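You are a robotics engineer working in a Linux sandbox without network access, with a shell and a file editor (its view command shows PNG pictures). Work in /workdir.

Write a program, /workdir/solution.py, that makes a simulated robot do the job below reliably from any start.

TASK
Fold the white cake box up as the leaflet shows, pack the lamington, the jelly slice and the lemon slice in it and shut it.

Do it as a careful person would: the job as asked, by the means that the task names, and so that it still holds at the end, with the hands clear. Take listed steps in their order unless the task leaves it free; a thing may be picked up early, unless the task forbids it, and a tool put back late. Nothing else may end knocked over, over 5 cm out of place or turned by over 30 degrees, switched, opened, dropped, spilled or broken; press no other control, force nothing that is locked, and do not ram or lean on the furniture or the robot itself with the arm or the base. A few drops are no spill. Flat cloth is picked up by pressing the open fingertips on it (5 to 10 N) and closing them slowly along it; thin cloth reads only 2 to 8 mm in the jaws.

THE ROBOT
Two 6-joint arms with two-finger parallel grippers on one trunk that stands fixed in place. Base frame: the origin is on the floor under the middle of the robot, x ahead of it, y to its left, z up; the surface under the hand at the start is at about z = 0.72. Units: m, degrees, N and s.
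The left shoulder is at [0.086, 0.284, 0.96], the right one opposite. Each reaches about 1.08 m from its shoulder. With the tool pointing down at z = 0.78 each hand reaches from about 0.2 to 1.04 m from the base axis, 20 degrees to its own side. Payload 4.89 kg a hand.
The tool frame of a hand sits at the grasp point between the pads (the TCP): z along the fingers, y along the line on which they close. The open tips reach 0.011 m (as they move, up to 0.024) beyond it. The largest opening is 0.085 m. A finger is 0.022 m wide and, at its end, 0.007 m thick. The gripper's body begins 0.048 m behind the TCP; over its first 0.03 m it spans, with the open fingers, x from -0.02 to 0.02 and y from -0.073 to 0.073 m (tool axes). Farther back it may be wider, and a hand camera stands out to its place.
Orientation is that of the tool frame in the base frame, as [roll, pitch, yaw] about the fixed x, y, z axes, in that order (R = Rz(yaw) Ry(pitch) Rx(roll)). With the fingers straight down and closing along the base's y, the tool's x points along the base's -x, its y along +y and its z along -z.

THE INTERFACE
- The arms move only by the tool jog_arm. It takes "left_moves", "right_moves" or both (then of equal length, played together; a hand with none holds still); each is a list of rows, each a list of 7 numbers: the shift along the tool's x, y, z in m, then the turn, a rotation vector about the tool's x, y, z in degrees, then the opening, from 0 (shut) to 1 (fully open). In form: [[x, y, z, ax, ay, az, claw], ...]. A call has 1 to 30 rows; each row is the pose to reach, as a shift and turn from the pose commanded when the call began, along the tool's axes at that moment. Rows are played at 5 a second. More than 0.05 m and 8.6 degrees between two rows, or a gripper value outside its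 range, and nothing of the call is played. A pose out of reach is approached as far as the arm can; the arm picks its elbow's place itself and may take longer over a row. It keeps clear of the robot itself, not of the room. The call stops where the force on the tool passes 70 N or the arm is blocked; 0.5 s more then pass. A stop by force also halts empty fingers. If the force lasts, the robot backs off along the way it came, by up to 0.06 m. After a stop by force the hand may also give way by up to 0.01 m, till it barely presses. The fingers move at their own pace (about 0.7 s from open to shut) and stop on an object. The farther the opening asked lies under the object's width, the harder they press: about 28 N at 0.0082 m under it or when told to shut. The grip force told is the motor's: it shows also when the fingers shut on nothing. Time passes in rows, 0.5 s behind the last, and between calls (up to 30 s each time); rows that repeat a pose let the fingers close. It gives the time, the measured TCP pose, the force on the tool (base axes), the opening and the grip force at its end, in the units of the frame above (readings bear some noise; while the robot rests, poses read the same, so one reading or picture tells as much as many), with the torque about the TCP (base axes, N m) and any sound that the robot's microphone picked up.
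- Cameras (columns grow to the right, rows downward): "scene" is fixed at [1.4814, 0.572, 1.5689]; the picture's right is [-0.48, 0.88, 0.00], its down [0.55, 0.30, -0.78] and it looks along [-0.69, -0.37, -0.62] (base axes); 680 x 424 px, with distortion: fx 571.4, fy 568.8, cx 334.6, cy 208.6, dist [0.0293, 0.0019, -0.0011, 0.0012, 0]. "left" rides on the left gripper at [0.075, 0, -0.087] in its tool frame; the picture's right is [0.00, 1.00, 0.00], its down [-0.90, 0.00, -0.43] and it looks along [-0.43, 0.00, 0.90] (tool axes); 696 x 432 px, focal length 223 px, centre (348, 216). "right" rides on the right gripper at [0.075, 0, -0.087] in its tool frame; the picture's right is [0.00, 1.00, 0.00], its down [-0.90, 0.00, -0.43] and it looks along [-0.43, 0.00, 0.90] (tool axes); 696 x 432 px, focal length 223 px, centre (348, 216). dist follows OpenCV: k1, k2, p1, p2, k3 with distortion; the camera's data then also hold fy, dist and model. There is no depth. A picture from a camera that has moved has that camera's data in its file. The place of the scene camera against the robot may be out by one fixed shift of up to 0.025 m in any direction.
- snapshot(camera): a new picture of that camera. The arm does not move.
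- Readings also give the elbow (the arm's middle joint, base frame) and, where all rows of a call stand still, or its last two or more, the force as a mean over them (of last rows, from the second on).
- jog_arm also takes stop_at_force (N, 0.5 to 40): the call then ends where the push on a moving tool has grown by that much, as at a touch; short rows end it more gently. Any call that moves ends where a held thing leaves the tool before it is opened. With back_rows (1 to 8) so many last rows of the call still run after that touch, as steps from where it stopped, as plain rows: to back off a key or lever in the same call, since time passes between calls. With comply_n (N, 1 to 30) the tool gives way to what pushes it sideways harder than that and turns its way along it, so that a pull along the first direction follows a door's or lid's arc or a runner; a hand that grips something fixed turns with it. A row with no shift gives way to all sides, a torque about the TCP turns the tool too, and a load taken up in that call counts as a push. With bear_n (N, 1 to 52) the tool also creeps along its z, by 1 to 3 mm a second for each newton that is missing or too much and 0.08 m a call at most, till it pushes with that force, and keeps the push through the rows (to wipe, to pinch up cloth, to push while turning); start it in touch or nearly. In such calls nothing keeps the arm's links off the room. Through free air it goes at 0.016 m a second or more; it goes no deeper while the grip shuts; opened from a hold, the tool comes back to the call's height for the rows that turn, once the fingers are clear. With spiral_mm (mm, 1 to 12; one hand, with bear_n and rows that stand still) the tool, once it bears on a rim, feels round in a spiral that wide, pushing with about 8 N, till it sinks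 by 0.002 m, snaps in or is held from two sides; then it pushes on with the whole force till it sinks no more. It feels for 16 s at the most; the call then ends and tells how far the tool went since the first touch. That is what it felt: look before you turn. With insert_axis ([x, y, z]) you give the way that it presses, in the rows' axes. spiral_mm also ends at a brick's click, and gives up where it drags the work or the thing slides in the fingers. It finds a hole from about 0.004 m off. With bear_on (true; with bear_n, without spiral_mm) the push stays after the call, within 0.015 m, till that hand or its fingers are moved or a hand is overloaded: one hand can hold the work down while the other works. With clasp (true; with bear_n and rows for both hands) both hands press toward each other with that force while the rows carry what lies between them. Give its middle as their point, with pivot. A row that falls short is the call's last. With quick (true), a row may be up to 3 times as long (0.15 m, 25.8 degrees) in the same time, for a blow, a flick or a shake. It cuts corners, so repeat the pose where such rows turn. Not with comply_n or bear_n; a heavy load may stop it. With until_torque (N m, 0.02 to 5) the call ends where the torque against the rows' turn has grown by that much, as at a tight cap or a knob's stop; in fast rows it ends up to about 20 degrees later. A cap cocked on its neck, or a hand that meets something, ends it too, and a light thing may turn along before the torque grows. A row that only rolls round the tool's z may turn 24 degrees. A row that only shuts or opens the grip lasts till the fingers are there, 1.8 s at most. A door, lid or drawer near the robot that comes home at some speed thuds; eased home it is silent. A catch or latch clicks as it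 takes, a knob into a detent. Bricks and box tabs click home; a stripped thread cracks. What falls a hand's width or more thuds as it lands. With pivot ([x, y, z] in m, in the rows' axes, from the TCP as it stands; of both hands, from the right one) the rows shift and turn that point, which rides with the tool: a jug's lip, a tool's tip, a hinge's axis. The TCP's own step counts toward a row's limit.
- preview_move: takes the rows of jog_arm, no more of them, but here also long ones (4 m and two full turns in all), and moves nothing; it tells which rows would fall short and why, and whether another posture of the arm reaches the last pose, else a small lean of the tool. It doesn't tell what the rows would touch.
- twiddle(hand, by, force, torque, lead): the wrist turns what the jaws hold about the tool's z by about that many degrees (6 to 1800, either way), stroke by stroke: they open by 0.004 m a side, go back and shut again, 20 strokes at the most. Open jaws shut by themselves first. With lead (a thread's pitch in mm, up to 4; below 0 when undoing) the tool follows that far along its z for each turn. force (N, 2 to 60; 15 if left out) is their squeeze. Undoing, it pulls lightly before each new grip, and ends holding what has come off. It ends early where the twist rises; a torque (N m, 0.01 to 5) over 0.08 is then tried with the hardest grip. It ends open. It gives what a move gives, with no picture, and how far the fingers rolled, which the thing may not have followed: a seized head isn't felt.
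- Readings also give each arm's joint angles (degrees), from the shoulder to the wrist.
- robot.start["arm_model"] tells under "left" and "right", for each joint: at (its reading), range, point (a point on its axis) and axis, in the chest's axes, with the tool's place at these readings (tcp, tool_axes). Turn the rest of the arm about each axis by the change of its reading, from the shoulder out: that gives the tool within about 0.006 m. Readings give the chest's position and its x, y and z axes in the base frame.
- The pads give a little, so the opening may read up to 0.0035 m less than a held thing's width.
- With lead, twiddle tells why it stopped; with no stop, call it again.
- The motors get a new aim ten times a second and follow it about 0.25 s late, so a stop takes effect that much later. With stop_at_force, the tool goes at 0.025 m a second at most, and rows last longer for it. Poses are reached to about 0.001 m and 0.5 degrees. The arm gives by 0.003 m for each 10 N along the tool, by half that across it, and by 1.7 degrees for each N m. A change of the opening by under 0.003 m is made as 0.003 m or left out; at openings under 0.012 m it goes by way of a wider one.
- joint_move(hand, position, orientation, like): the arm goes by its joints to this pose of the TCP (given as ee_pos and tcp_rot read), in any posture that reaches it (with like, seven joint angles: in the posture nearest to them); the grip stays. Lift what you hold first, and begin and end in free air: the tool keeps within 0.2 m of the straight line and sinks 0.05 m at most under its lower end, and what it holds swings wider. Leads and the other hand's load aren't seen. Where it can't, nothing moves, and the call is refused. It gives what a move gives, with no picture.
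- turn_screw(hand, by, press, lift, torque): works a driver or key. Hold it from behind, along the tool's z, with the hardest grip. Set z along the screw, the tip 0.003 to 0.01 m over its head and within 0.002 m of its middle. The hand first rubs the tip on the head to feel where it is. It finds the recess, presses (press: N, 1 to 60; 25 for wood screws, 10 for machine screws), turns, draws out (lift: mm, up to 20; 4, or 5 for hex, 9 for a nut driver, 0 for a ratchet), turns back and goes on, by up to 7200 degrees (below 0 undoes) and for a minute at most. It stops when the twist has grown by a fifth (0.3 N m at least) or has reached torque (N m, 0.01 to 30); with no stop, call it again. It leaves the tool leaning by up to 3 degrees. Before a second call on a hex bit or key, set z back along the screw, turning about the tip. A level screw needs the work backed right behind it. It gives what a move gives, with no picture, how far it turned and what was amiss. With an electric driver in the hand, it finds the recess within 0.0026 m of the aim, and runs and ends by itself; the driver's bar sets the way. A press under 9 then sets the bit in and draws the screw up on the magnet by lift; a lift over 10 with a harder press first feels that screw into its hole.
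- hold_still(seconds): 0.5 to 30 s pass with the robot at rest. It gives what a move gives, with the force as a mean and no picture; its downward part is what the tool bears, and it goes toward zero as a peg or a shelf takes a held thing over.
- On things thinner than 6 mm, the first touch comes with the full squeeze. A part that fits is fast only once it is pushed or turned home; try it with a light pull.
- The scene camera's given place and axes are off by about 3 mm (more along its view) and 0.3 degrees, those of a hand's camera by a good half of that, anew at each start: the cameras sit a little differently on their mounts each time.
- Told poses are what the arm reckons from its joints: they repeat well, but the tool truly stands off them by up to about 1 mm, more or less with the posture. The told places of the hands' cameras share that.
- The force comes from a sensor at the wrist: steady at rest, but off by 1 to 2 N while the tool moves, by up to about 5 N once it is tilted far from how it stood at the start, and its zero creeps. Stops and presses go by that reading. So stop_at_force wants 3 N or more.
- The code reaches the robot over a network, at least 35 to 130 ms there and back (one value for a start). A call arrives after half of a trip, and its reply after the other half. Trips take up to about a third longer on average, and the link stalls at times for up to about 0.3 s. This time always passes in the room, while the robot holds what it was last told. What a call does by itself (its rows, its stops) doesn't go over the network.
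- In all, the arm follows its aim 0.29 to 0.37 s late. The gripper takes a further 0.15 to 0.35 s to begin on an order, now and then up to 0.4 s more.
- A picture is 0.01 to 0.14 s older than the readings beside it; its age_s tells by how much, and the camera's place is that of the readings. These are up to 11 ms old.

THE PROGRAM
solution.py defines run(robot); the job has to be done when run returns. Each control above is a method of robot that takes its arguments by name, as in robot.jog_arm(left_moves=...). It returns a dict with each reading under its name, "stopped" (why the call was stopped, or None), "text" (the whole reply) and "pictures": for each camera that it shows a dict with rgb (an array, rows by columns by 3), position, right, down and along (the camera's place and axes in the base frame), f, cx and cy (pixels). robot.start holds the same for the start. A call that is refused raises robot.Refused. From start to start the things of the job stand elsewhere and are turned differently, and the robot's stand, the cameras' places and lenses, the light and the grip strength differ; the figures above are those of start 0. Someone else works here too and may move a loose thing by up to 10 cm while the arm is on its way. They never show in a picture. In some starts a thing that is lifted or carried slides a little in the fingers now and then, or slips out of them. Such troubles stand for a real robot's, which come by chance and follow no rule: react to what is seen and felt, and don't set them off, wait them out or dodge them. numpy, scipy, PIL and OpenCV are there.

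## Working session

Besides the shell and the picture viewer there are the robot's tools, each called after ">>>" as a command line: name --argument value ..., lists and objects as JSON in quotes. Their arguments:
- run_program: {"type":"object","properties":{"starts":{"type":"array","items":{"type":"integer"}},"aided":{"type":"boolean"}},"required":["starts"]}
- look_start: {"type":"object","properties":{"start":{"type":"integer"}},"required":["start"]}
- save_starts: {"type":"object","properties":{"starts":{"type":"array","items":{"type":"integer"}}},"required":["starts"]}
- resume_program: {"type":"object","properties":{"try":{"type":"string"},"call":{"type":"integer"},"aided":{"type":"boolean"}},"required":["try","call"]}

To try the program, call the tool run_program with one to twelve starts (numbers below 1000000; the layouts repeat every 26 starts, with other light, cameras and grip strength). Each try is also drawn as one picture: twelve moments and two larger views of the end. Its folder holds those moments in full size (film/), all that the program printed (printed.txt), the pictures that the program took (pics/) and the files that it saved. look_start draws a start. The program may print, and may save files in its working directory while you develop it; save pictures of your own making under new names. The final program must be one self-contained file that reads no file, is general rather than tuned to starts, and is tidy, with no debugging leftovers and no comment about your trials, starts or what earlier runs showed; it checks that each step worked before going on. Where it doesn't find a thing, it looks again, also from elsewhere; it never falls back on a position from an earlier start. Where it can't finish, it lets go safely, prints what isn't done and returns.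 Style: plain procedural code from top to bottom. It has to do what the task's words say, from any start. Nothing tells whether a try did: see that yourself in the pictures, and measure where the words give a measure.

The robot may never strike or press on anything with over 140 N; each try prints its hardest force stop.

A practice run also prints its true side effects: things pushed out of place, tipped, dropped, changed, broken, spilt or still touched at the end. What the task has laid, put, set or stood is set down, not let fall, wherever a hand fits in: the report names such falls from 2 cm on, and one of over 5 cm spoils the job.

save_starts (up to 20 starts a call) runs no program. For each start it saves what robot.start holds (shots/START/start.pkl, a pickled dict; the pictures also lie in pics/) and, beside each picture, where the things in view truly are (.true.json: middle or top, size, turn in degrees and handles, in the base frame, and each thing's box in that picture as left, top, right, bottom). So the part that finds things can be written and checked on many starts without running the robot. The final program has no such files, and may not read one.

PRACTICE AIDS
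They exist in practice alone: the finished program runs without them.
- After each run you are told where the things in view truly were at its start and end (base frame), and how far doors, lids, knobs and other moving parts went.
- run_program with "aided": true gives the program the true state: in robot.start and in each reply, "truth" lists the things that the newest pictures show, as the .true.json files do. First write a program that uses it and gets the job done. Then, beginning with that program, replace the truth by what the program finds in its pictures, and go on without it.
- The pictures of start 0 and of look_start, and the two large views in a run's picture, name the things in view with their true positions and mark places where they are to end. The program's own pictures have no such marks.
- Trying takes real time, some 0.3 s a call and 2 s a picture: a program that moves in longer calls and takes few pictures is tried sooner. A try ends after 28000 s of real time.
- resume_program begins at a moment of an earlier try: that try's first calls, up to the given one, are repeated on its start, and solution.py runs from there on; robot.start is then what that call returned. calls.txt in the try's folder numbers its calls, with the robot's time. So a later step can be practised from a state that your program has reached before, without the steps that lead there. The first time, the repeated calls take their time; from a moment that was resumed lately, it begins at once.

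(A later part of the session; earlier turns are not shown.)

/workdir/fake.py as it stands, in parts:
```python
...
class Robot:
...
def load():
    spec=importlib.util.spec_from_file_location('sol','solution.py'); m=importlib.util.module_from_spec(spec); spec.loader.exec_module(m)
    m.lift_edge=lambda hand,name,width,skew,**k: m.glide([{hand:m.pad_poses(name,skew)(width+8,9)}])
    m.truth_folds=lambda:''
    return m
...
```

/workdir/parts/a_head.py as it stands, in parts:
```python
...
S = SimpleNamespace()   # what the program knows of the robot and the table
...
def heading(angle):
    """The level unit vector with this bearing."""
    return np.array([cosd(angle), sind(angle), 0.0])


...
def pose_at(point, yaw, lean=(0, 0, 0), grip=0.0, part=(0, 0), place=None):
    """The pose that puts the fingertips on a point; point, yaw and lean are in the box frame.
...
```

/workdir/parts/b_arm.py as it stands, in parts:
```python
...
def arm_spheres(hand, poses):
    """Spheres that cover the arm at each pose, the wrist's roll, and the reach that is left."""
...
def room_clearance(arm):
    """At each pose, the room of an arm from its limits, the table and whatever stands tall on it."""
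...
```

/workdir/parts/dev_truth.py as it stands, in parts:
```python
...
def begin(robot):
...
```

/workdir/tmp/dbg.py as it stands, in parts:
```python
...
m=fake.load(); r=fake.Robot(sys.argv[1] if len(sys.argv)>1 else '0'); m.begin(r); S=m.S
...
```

>>> resume_program --try "030_start0" --call 249 --aided true

```text
start 0: the program ran to its end; ended at 617 s after 43 calls; force stops 0; side effects: none; picture: runs/033_start0/film.png
truly, at the start (base frame, m): white cake box middle [0.63, 0.129, 0.721], turned 111.0 degrees; lamington middle [0.946, 0.124, 0.743], turned 146.0 degrees; white cake box inside top [0.628, 0.129, 0.723], turned 111.0 degrees; jelly slice middle [0.9, 0.065, 0.742], turned 139.0 degrees; lemon slice middle [0.854, 0.006, 0.742], turned 144.0 degrees; cake box leaflet middle [0.645, -0.236, 0.853], turned -174.0 degrees; white cake box right front ear middle [0.697, 0.27, 0.721], turned to -0.0 degrees (shut 90.0, open 0.0); white cake box right side middle [0.592, 0.231, 0.721], turned to -0.0 degrees (shut 90.0, open 0.0); white cake box left back ear middle [0.563, -0.011, 0.721], turned to 0.0 degrees (shut 90.0, open 0.0); white cake box left lid wing middle [0.454, -0.041, 0.721], turned to 0.0 degrees (shut 90.0, open 0.0); white cake box right back ear middle [0.487, 0.191, 0.721], turned to 0.0 degrees (shut 90.0, open 0.0); white cake box left side middle [0.668, 0.028, 0.721], turned to -0.0 degrees (shut 90.0, open 0.0); white cake box lid middle [0.423, 0.051, 0.721], turned to 0.0 degrees (shut 90.0, open 0.0); white cake box front wall middle [0.736, 0.169, 0.721], turned to -0.0 degrees (shut 90.0, open 0.0); white cake box back wall middle [0.524, 0.089, 0.721], turned to -0.0 degrees (shut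 90.0, open 0.0); white cake box wall top middle [0.764, 0.18, 0.721], turned to -0.0 degrees (shut 90.0, open 0.0)
truly, at the end (base frame, m): white cake box middle [0.64, 0.131, 0.722], turned 111.0 degrees; lamington middle [0.946, 0.124, 0.743], turned 146.0 degrees; jelly slice middle [0.9, 0.065, 0.742], turned 139.0 degrees; lemon slice middle [0.854, 0.006, 0.742], turned 144.0 degrees; cake box leaflet middle [0.645, -0.236, 0.853], turned -174.0 degrees; white cake box right lid wing middle [0.609, 0.202, 0.75], turned to 90.8 degrees (shut 90.0, open 0.0); white cake box right side middle [0.611, 0.208, 0.748], turned to 89.6 degrees (shut 90.0, open 0.0); white cake box right back ear middle [0.543, 0.151, 0.748], turned to 89.5 degrees (shut 90.0, open 0.0); white cake box lid middle [0.633, 0.129, 0.771], turned to 94.2 degrees (shut 90.0, open 0.0); white cake box wall top middle [0.718, 0.161, 0.774], turned to 91.8 degrees (shut 90.0, open 0.0); white cake box back wall middle [0.558, 0.101, 0.748], turned to 88.1 degrees (shut 90.0, open 0.0); white cake box inner wall middle [0.714, 0.16, 0.748], turned to 87.8 degrees (shut 90.0, open 0.0); white cake box lid flap middle [0.71, 0.158, 0.746], turned to 85.2 degrees (shut 90.0, open 0.0); white cake box front wall middle [0.721, 0.162, 0.748], turned to 89.5 degrees (shut 90.0, open 0.0); white cake box left lid wing middle [0.663, 0.058, 0.75], turned to 90.1 degrees (shut 90.0, open 0.0); white cake box left side middle [0.668, 0.055, 0.748], turned to 89.6 degrees (shut 90.0, open 0.0)
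truly, parts that move: white cake box right front ear turns from 90 (shut) to 0 (open) degrees: -0 at the start, -0 to 89.6 on the way, 89.6 at the end; white cake box right side turns from 90 (shut) to 0 (open) degrees: -0 at the start, -0 to 89.6 on the way, 89.6 at the end; white cake box left back ear turns from 90 (shut) to 0 (open) degrees: 0 at the start, 0 to 89.9 on the way, 89.9 at the end; white cake box left lid wing turns from 90 (shut) to 0 (open) degrees: 0 at the start, 0 to 91.2 on the way, 90.1 at the end; white cake box right back ear turns from 90 (shut) to 0 (open) degrees: 0 at the start, 0 to 90 on the way, 89.5 at the end; white cake box left side turns from 90 (shut) to 0 (open) degrees: -0 at the start, -0 to 89.6 on the way, 89.6 at the end; white cake box lid turns from 90 (shut) to 0 (open) degrees: 0 at the start, -0.3 to 94.2 on the way, 94.2 at the end; white cake box front wall turns from 90 (shut) to 0 (open) degrees: -0 at the start, -0 to 89.5 on the way, 89.5 at the end
   >> ['taken']
545 choice 1 left (-90, -24) hold [ 96. -76.  79.] 180.0 [ 21. -32.]
545 travel dip 5.8 3
555   held [ 95.1 -61.6  56.3] [ 0.5  0.4 28.7] box(0.3,-0.1,-0.2) BW=35? flap=66 LBE=88? LW=92 RBE=88 RW=91
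563   over [-0.6  0.4  0.3] [ 2.5  1.  30.3] 80 box(0.5,-0.1,-0.2) BW=35? flap=66 LBE=88? LW=92 lid=7 RBE=89 RW=91
566   over [-1.3  0.7  0.9] [ 2.7  0.6 29.9] 80 box(0.5,-0.1,-0.2) BW=35? flap=66 LBE=90 LW=92 lid=32 RBE=89? RW=91
568   over [-0.6  0.3  1. ] [ 2.5  0.8 30. ] 80 box(0.5,-0.1,-0.2) BW=35? flap=66 LBE=90 LW=92 lid=56 RBE=89? RW=91
571   tuck [0.1 0.5 1.1] [ 1.4  0.4 30. ] 52 box(0.5,-0.1,-0.2) BW=35? flap=66 LBE=90 LW=92 lid=57 RBE=89? RW=91
572   tuck [ 0.2 -0.7  0.3] [-0.   0.4 30.7] 41 box(0.5,-0.1,-0.2) BW=35? flap=73 LBE=89 LW=92 lid=69 RBE=89? RW=91
574   tuck [1.6 0.5 1.2] [-2.5 -0.4 30.1] 36 box(0.5,-0.2,-0.0) BW=35? flap=92 LBE=89? LW=91 lid=76 RBE=89? RW=90
576   tuck [ 1.7 -1.4 -0.3] [-1.7  0.5 30. ] 33 box(0.5,-0.2,-0.0) BW=35? flap=99 LBE=89? LW=91 lid=83 RBE=89? RW=90
577   tuck [-1.6 -0.3 -0.3] [ 1.5  0.8 27.8] 46 box(0.7,-0.3,0.2) BW=35? flap=92 LBE=89? LW=91 lid=84 RBE=89? RW=90
579   tuck [-0.5  1.   2.2] [ 0.2  0.7 28.8] 67 box(0.7,-0.3,0.2) BW=35? flap=86 LBE=89? LW=91 lid=94 RBE=89? RW=90
586   pressed [-0.7  0.2  2.1] [ 0.   0.9 28.3] 67 box(0.6,-0.6,0.2) BW=35? flap=85 LBE=89? LW=91 lid=94 RBE=89? RW=90
588 shut [-0.6  0.2 -0.6] [ 1.6  1.  29.9] 66 box(0.6,-0.6,0.2) BW=35? flap=85 LBE=89? LW=91 lid=94 RBE=90 RW=90
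611 travel dip 4.4 3
617 box(0.6,-0.4,0.1) BW=88 flap=85 LBE=90 LW=91 lid=94 RBE=90 RW=90?
```

View /workdir/runs/033_start0/film.png

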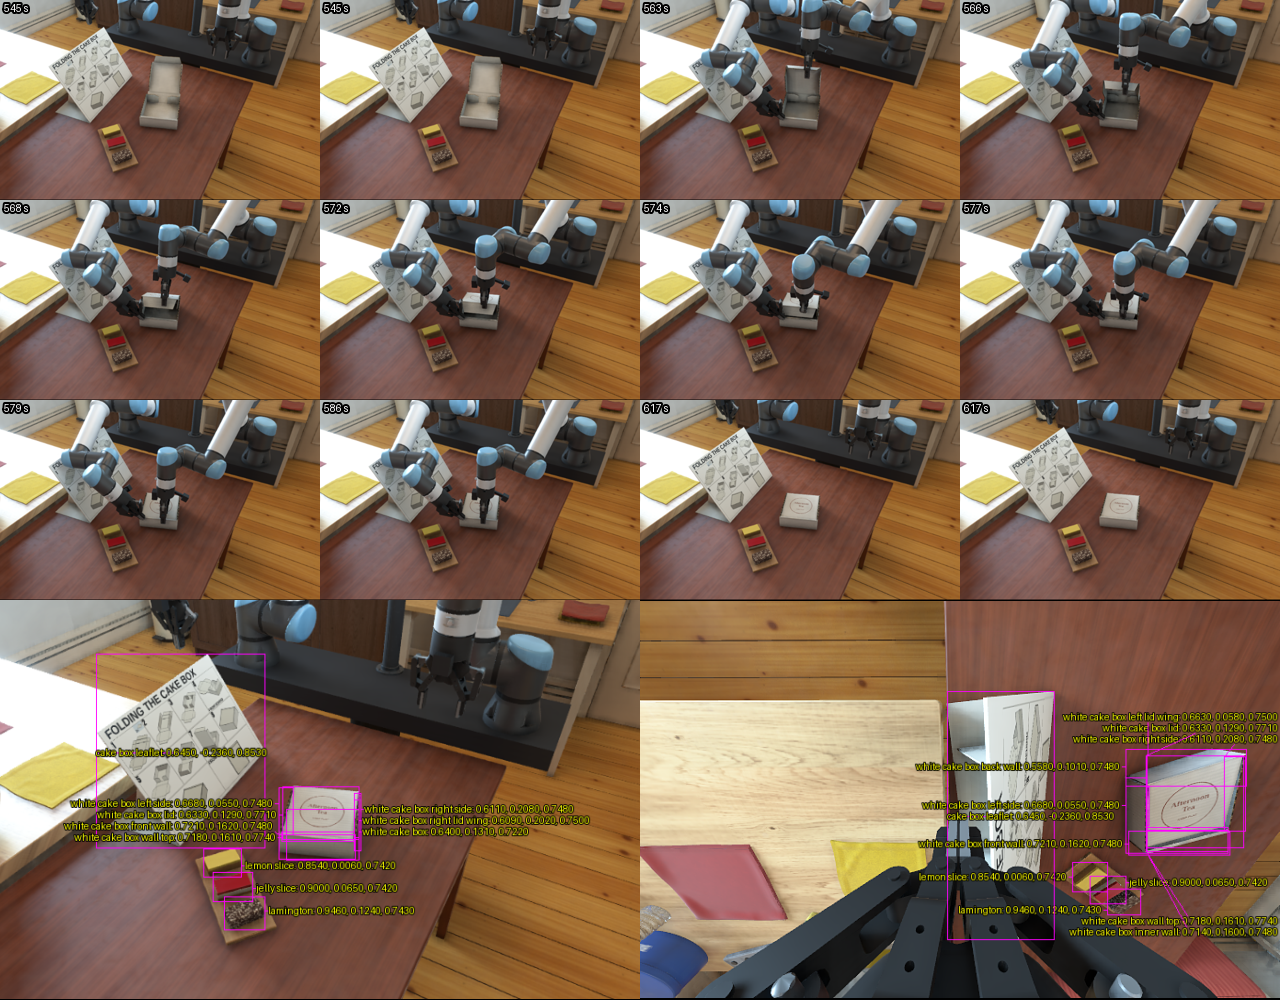

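```bash
cd /workdir
cat > tmp/top.py <<'EOF'
import pickle,numpy as np,cv2,sys,json
from PIL import Image
def top(p,z=720,px=5.0):
    R=np.array([p['right'],p['down'],p['along']]); P=np.array(p['position'])*1000
    X,Y=np.meshgrid(np.arange(1350,50,-px),np.arange(700,-700,-px),indexing='ij')
    q=(np.stack([X,Y,0*X+z],-1)-P)@R.T; a,b=q[...,0]/q[...,2],q[...,1]/q[...,2]
    if 'dist' in p: r=a*a+b*b; k=1+p['dist'][0]*r+p['dist'][1]*r*r; a,b=a*k,b*k
    u,v=a*p['f']+p['cx'],b*p.get('fy',p['f'])+p['cy']; u[q[...,2]<10]=-1
    return cv2.remap(p['rgb'],u.astype('f4'),v.astype('f4'),cv2.INTER_LINEAR)
ims=[]
for n in [i for i in range(26) if i!=17]:
    s=pickle.load(open(f'shots/{n}/start.pkl','rb')); im=top(s['pictures']['scene']).copy()
    for x in (400,600,800): cv2.drawMarker(im,(140,int((1350-x)/5)),(0,255,0),cv2.MARKER_CROSS,7)
    cv2.putText(im,str(n),(5,20),0,0.7,(0,255,0),2); ims.append(im)
Image.fromarray(np.vstack([np.hstack(ims[i:i+5]) for i in range(0,25,5)])).save('tmp/m.png')
EOF
python3 tmp/top.py
```

```text
(no output)
```

View /workdir/tmp/m.png

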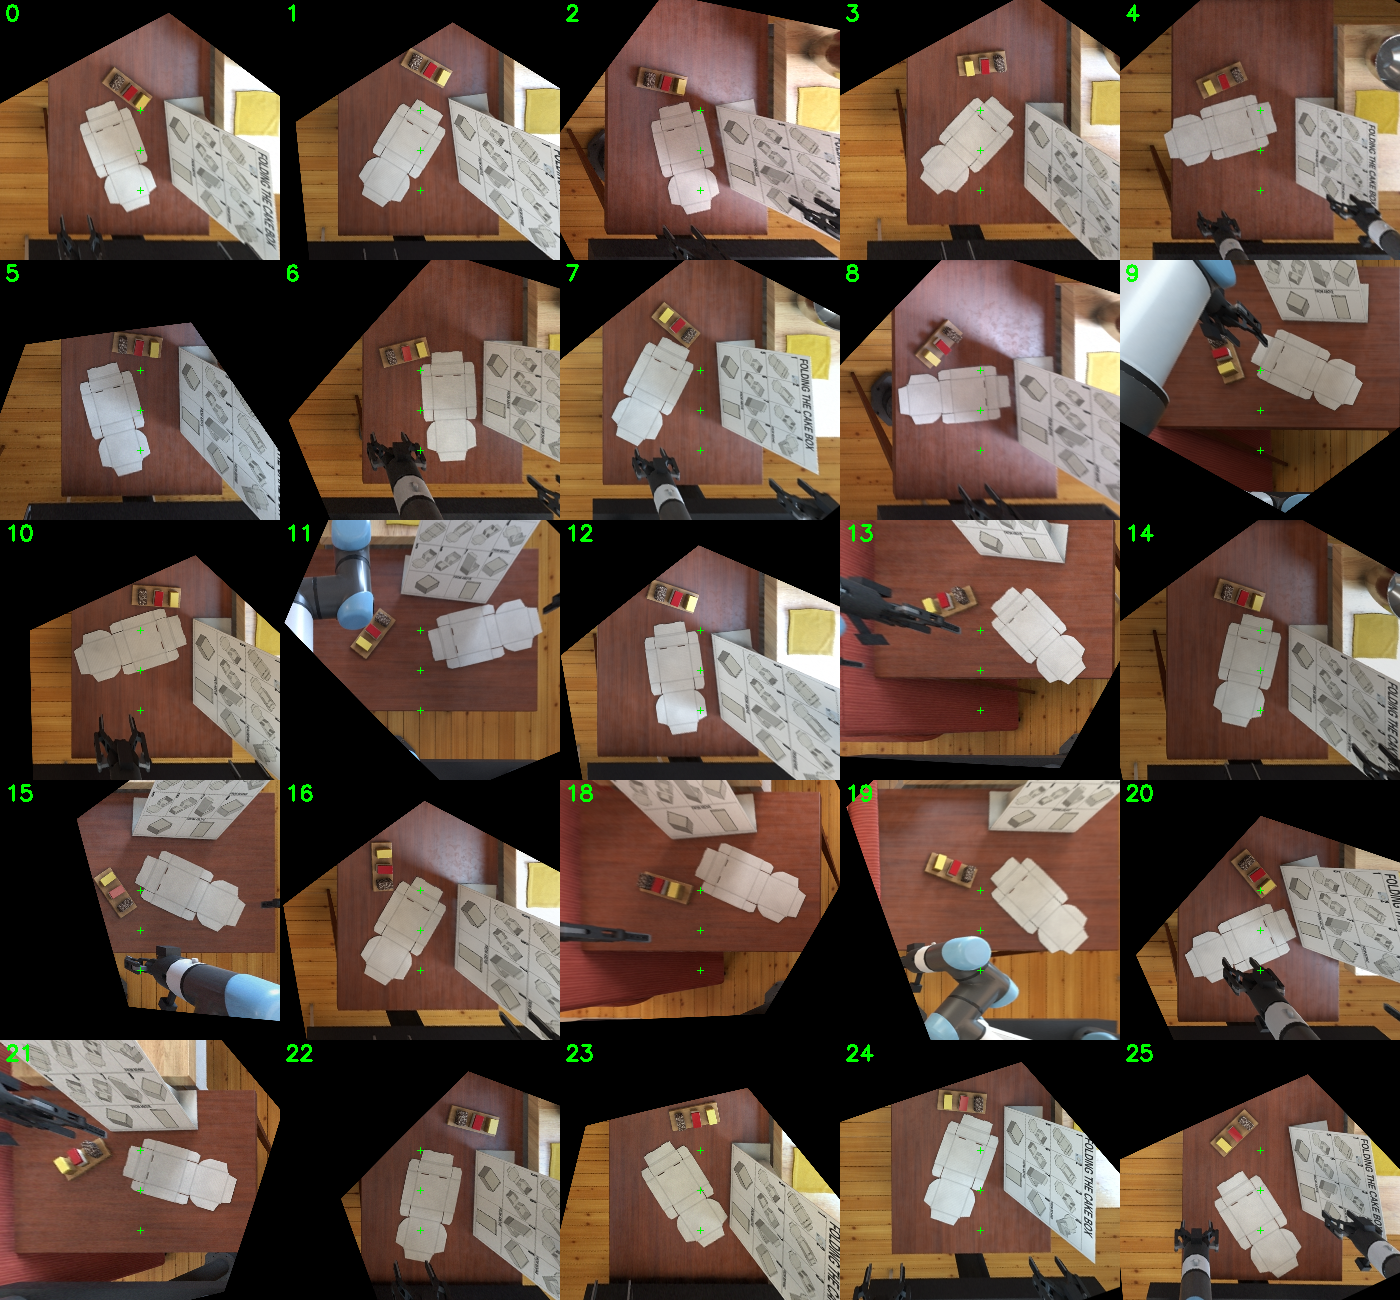

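```bash
cd /workdir && cat > tmp/reach.py <<'EOF'
import sys; sys.path.insert(0,'.')
import fake, numpy as np, itertools
m=fake.load(); S=m.S
for n in [i for i in range(26) if i!=17]:
    r=fake.Robot(n); m.begin(r); out=[]
    for k in ('lamington','jelly slice','lemon slice'):
        t=S.T.get(k)
        if not t: out.append('--'); continue
        c=1000*np.array(t['centre']); place=(c[0],c[1],t['yaw'])
        if n==0: print(t)
        res=[]
        for cross in (0,1):   # 0: closing along the cake's x
            best=None
            for lean in range(0,60,5):
                for hand in m.HANDS:
                    for sg in (1,-1):
                        for flip in (0,180):
                            yaw=(0 if cross else 90)+flip
                            pose=m.pose_at((0,0,16),yaw,sg*lean*m.heading(yaw),0.9 if not cross else .6,place=place)
                            a=m.arm_spheres(hand,[pose,pose+[0,0,40,0,0,0,0]])
                            if m.room_clearance(a).min()>5 and best is None: best=f'{hand[0]}{lean}'
                if best: break
            res.append(best)
        out.append(f"({c[0]:.0f},{c[1]:.0f},{t['yaw']:.0f}) {res[0]}/{res[1]}")
    print(n,S.box.round(),out)
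print(S.arm)
EOF
python3 tmp/reach.py
```

```text
{'name': 'lamington', 'centre': [0.946, 0.124, 0.743], 'size': [0.07, 0.038, 0.026], 'yaw': 146.0, 'tilt': 0, 'foot_top_z': [0.73, 0.756], 'box': [448, 341, 460, 354], 'time': 0.0}
{'name': 'jelly slice', 'centre': [0.9, 0.065, 0.742], 'size': [0.07, 0.038, 0.025], 'yaw': 139.0, 'tilt': 0, 'foot_top_z': [0.73, 0.755], 'box': [425, 317, 449, 344], 'time': 0.0}
{'name': 'lemon slice', 'centre': [0.854, 0.006, 0.742], 'size': [0.07, 0.038, 0.023], 'yaw': 144.0, 'tilt': 0, 'foot_top_z': [0.73, 0.753], 'box': [401, 295, 437, 330], 'time': 0.0}
0 [630. 129.  21.] ['(946,124,146) l25/l10', '(900,65,139) l5/l5', '(854,6,144) l0/l0']
1 [637.  49. -32.] ['(1039,31,155) None/l40', '(1002,-35,148) None/l40', '(966,-100,153) None/l40']
2 [620.  78.  13.] ['(948,261,172) l0/l0', '(933,187,165) l0/l0', '(917,114,170) l0/l0']
3 [667.   8. -43.] ['(1040,-93,11) None/None', '(1031,-19,4) None/r45', '(1023,56,9) None/l40']
4 [721. 145. -74.] ['(987,142,28) l20/l20', '(957,211,21) l5/l5', '(927,279,26) l0/l0']
5 [617. 148.  15.] ['(927,99,177) l15/l5', '(917,25,170) None/l10', '(908,-50,175) r10/r5']
6 [ 679. -128.    3.] ['(859,168,-162) l0/l0', '(878,95,-169) l0/l0', '(896,23,-164) l5/l5']
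7 [747. 223. -27.] ['(968,81,-37) None/l15', '(1017,138,-44) None/l25', '(1066,195,-39) None/l35']
8 [685.  86. -85.] ['(995,187,51) l15/l40', '(940,238,44) l0/l0', '(885,290,49) l0/l0']
9 [ 807. -166.   66.] ['(904,185,114) l0/l0', '(833,160,107) l0/l0', '(762,135,112) l0/l0']
10 [744. -10. -73.] ['(975,7,-180) None/l25', '(970,-67,173) None/r20', '(965,-142,178) None/r10']
11 [ 766. -252. -256.] ['(838,185,57) l0/l0', '(778,230,50) l0/l0', '(719,276,55) l0/l0']
12 [630. 122.   8.] ['(985,206,166) None/l10', '(962,135,159) None/l10', '(939,64,164) None/l10']
13 [ 807. -226.   44.] ['(941,88,26) l10/l15', '(913,157,19) l0/l0', '(885,227,24) l0/l0']
14 [680.  43. -13.] ['(1008,167,166) None/l20', '(985,95,159) None/l20', '(962,24,164) None/l20']
15 [ 834. -195.   65.] ['(736,73,-52) l0/l0', '(798,115,-59) l0/l0', '(860,157,-54) l0/l0']
16 [671.  44. -30.] ['(856,181,-84) l0/l0', '(930,184,-91) l0/l0', '(1005,186,-86) l20/None']
18 [ 866. -181.   66.] ['(832,238,167) l0/l0', '(811,167,160) l0/l0', '(789,95,165) l0/l0']
19 [ 765. -241.   45.] ['(863,81,-17) l0/l0', '(890,151,-24) l0/l0', '(917,221,-19) l0/l0']
20 [582.  28. -67.] ['(963,80,133) l40/l15', '(905,32,126) l10/l5', '(847,-16,131) l0/l0']
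21 [ 700. -149.   74.] ['(798,177,36) l0/l0', '(758,241,29) l0/l0', '(719,305,34) l0/l0']
22 [609. -41. -11.] ['(981,-174,169) None/r15', '(962,-246,162) None/None', '(943,-319,167) r40/None']
23 [650. 108.  32.] ['(969,99,-165) l25/l15', '(984,26,-172) None/l30', '(999,-48,-167) None/None']
24 [755.  82. -20.] ['(1022,24,-2) None/l40', '(1030,99,-9) None/l30', '(1037,174,-4) None/l25']
25 [503.  59.  33.] ['(952,93,49) l10/l35', '(899,146,42) l0/l0', '(845,199,47) l0/l0']
{'left': namespace(base=array([ 60.2, 420. , 960. ]), offsets=array([   0. , -138.1, -138.1,   -7. ,   -7. , -134. , -134. ]), neck=np.float64(100.04460400218389), tool=np.float64(242.1100238874888), upper=np.float64(425.0161465103472), fore=np.float64(391.97728768210845)), 'right': namespace(base=array([  60., -420.,  960.]), offsets=array([  0., 138., 138.,   7.,   7., 134., 134.]), neck=np.float64(100.03504399899909), tool=np.float64(242.04006760402052), upper=np.float64(424.95908874691423), fore=np.float64(392.0446339228004))}
```

```bash
cd /workdir && cat > tmp/reach.py <<'EOF'
import sys; sys.path.insert(0,'.')
import fake, numpy as np, itertools
m=fake.load(); S=m.S
for n in (1,3,7,10,16,22,23,24):
    r=fake.Robot(n); m.begin(r); L=S.T['cake box leaflet']; print(n,L['centre'],L['yaw'])
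    for k in ('lamington','jelly slice','lemon slice'):
        t=S.T.get(k)
        c=1000*np.array(t['centre']); place=(c[0],c[1],t['yaw'])
        out=[]
        for hand in m.HANDS:
          for skews in ((0,),(-10,10),(-20,20)):
            P=[];L=[]
            for lean in range(-56,57,4):
                for base in (0,90,180,270):
                    for skew in skews:
                        yaw=base+skew
                        P.append(m.pose_at((0,0,18),yaw,lean*m.heading(yaw),0.6 if base%180==0 else 1,place=place)); L.append((lean,yaw))
            a=m.arm_spheres(hand,np.array(P))
            parts=np.array([4*(171-np.abs(a.roll)),a.spare-8,(a.centres[:,10:,2]-a.radii[10:]).min(1)-730,(S.tall.query(a.centres)[0]-a.radii).min(1)])
            i=parts.min(0).argmax(); out.append(f"{hand[0]}{L[i]}{parts[1:,i].round().astype(int)}")
        print('  ',k[:5],c[:2],t['yaw'],*out)
EOF
python3 tmp/reach.py
```

```text
1 [0.653, -0.267, 0.853] -173.0
   lamin [1039.   31.] 155.0 l(44, 0)[ 14  10 192] l(-48, 170)[ 16  16 199] l(-52, 160)[ 11   9 208] r(56, 90)[-43 -25 -30] r(-52, 260)[-29   3 -27] r(48, 70)[-20  -6 -27]
   jelly [1002.  -35.] 148.0 l(-40, 180)[ 14  31 129] l(-44, 170)[ 17  24 136] l(-48, 160)[ 13  16 144] r(-48, 180)[-20  16  -3] r(-52, 190)[ 2  9 14] r(40, 20)[13 20 15]
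   lemon [ 966. -100.] 153.0 l(40, 0)[15 20 56] l(-40, 170)[15 31 64] l(-44, 160)[18 24 71] r(-36, 180)[45 38  0] r(-44, 170)[31 24 22] r(-48, 160)[ 7 16 27]
3 [0.616, -0.332, 0.853] 179.0
   lamin [1040.  -93.] 11.0 l(-52, 0)[-75   9 127] l(-56, -10)[-56   1 141] l(-56, -20)[-42   1 163] r(32, 180)[ 6 39 -3] r(40, 170)[18 20 10] r(-48, -20)[16 16 19]
   jelly [1031.  -19.] 4.0 l(-52, 0)[-16   9 204] l(-52, -10)[ -2   9 211] l(48, 160)[  4   0 222] r(44, 180)[ 6 10 25] r(44, 190)[14 10 19] r(40, 200)[10 20  8]
   lemon [1023.   56.] 9.0 l(-48, 0)[ 16  16 263] l(40, 170)[ 20  20 276] l(40, 160)[ 27  20 282] r(-56, 0)[-8  1  3] r(48, 190)[-4  0 15] r(48, 200)[-2  0  7]
7 [0.726, -0.176, 0.853] -176.0
   lamin [968.  81.] -37.0 l(-28, 0)[ 57  51 121] l(-28, -10)[ 51  51 125] l(28, 200)[ 61  48 115] r(48, 270)[ 17  -6 -32] r(-52, 80)[ 27   3 -29] r(-44, 20)[-23  24 -24]
   jelly [1017.  138.] -44.0 l(-36, 0)[ 41  38 190] l(-32, 10)[ 39  45 183] l(32, 200)[ 44  39 177] r(-56, 90)[-43  -4 -33] r(56, 260)[-39 -25 -38] r(56, 250)[-40 -25 -38]
   lemon [1066.  195.] -39.0 l(-44, 0)[ 23  24 254] l(-40, 10)[ 25  31 245] l(36, 200)[ 21  30 238] r(-56, 90)[-117   -4  -43] r(-56, 80)[-111   -4  -38] r(-56, 70)[-109   -4  -41]
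10 [0.65, -0.347, 0.853] 180.0
   lamin [975.   7.] -180.0 l(36, 0)[ 33  30 217] l(32, -10)[ 32  39 224] l(32, -20)[ 37  39 230] r(-40, 180)[34 31 88] r(36, 10)[36 30 80] r(32, 20)[31 39 71]
   jelly [970. -67.] 173.0 l(40, 0)[ 15  20 153] l(40, -10)[ 24  20 159] l(40, -20)[ 28  20 167] r(-32, 180)[48 45 73] r(28, 10)[47 48 58] r(28, 20)[52 48 40]
   lemon [ 965. -142.] 178.0 l(-52, 180)[-18   9  75] l(-56, 170)[-3  1 82] l(48, -20)[ 3  0 95] r(12, 0)[21 70 25] r(-16, 170)[32 68 31] r(-24, 160)[46 57 42]
16 [0.631, -0.282, 0.853] 177.0
   lamin [856. 181.] -84.0 l(0, 0)[ 88  72 301] l(0, -10)[ 88  72 300] l(0, -20)[ 88  72 301] r(-36, 90)[26 31 90] r(32, 280)[29 32 83] r(32, 290)[36 32 79]
   jelly [930. 184.] -91.0 l(12, 270)[ 67  61 323] l(12, 260)[ 69  61 323] l(20, 200)[ 65  66 370] r(-52, 90)[-29   3  27] r(-52, 100)[-13   3  13] r(48, 290)[-3 -6 25]
   lemon [1005.  186.] -86.0 l(28, 270)[ 46  41 340] l(28, 260)[ 51  41 342] l(28, 250)[ 52  41 345] r(-52, 90)[-80   3   8] r(-56, 100)[-66  -4  -9] r(-56, 110)[-57  -4 -21]
22 [0.604, -0.352, 0.853] 178.0
   lamin [ 981. -174.] 169.0 l(-56, 180)[-36   1  94] l(56, -10)[-24 -20 101] l(56, -20)[-19 -20 111] r(-16, 180)[27 68 19] r(-20, 170)[32 63 27] r(-32, 160)[47 45 42]
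   jelly [ 962. -246.] 162.0 l(-56, 180)[-56   1  43] l(-56, 170)[-47   1  48] l(-56, 160)[-43   1  58] r(-48, 270)[71 10  7] r(-48, 260)[95 10  6] r(-24, 290)[10 49  7]
   lemon [ 943. -319.] 167.0 l(56, 0)[-98 -20 -18] l(-56, 170)[-84   1  -3] l(-56, 160)[-76   1  10] r(-40, 270)[71 24 28] r(-40, 260)[97 24 29] r(-40, 250)[119  24  27]
23 [0.638, -0.253, 0.853] 179.0
   lamin [969.  99.] -165.0 l(-32, 180)[ 53  45 217] l(28, -10)[ 55  48 223] l(24, -20)[ 49  57 229] r(44, 0)[13 10  1] r(-48, 170)[ 6 16  4] r(-44, 200)[ 20  24 -14]
   jelly [984.  26.] -172.0 l(-40, 180)[ 31  31 156] l(36, -10)[ 36  30 164] l(32, -20)[ 34  39 171] r(40, 0)[25 20 -2] r(-48, 170)[22 16 -2] r(-48, 160)[ 6 16 -4]
   lemon [999. -48.] -167.0 l(-52, 180)[-20   9  78] l(-52, 170)[-1  9 96] l(44, -20)[  6  10 110] r(28, 0)[ 18  48 -27] r(-32, 170)[ 23  45 -17] r(40, -20)[ 29  20 -10]
24 [0.794, -0.207, 0.853] 179.0
   lamin [1022.   24.] -2.0 l(44, 180)[14 10 96] l(40, 170)[ 16  20 104] l(40, 160)[ 20  20 108] r(40, 180)[-18  20 -36] r(-40, -10)[-33  31 -33] r(56, 200)[ 15 -20 -32]
   jelly [1030.   99.] -9.0 l(36, 180)[ 27  30 171] l(36, 170)[ 30  30 178] l(-40, -20)[ 37  31 184] r(-52, 0)[-66   9  -9] r(-56, 10)[-48   1 -30] r(-56, 20)[-34   1 -41]
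   lemon [1037.  174.] -4.0 l(32, 180)[ 31  39 239] l(32, 170)[ 34  39 246] l(32, 160)[ 33  39 253] r(-52, 0)[-105    9   21] r(-56, 10)[-88   1  -3] r(-56, 20)[-75   1 -24]
```

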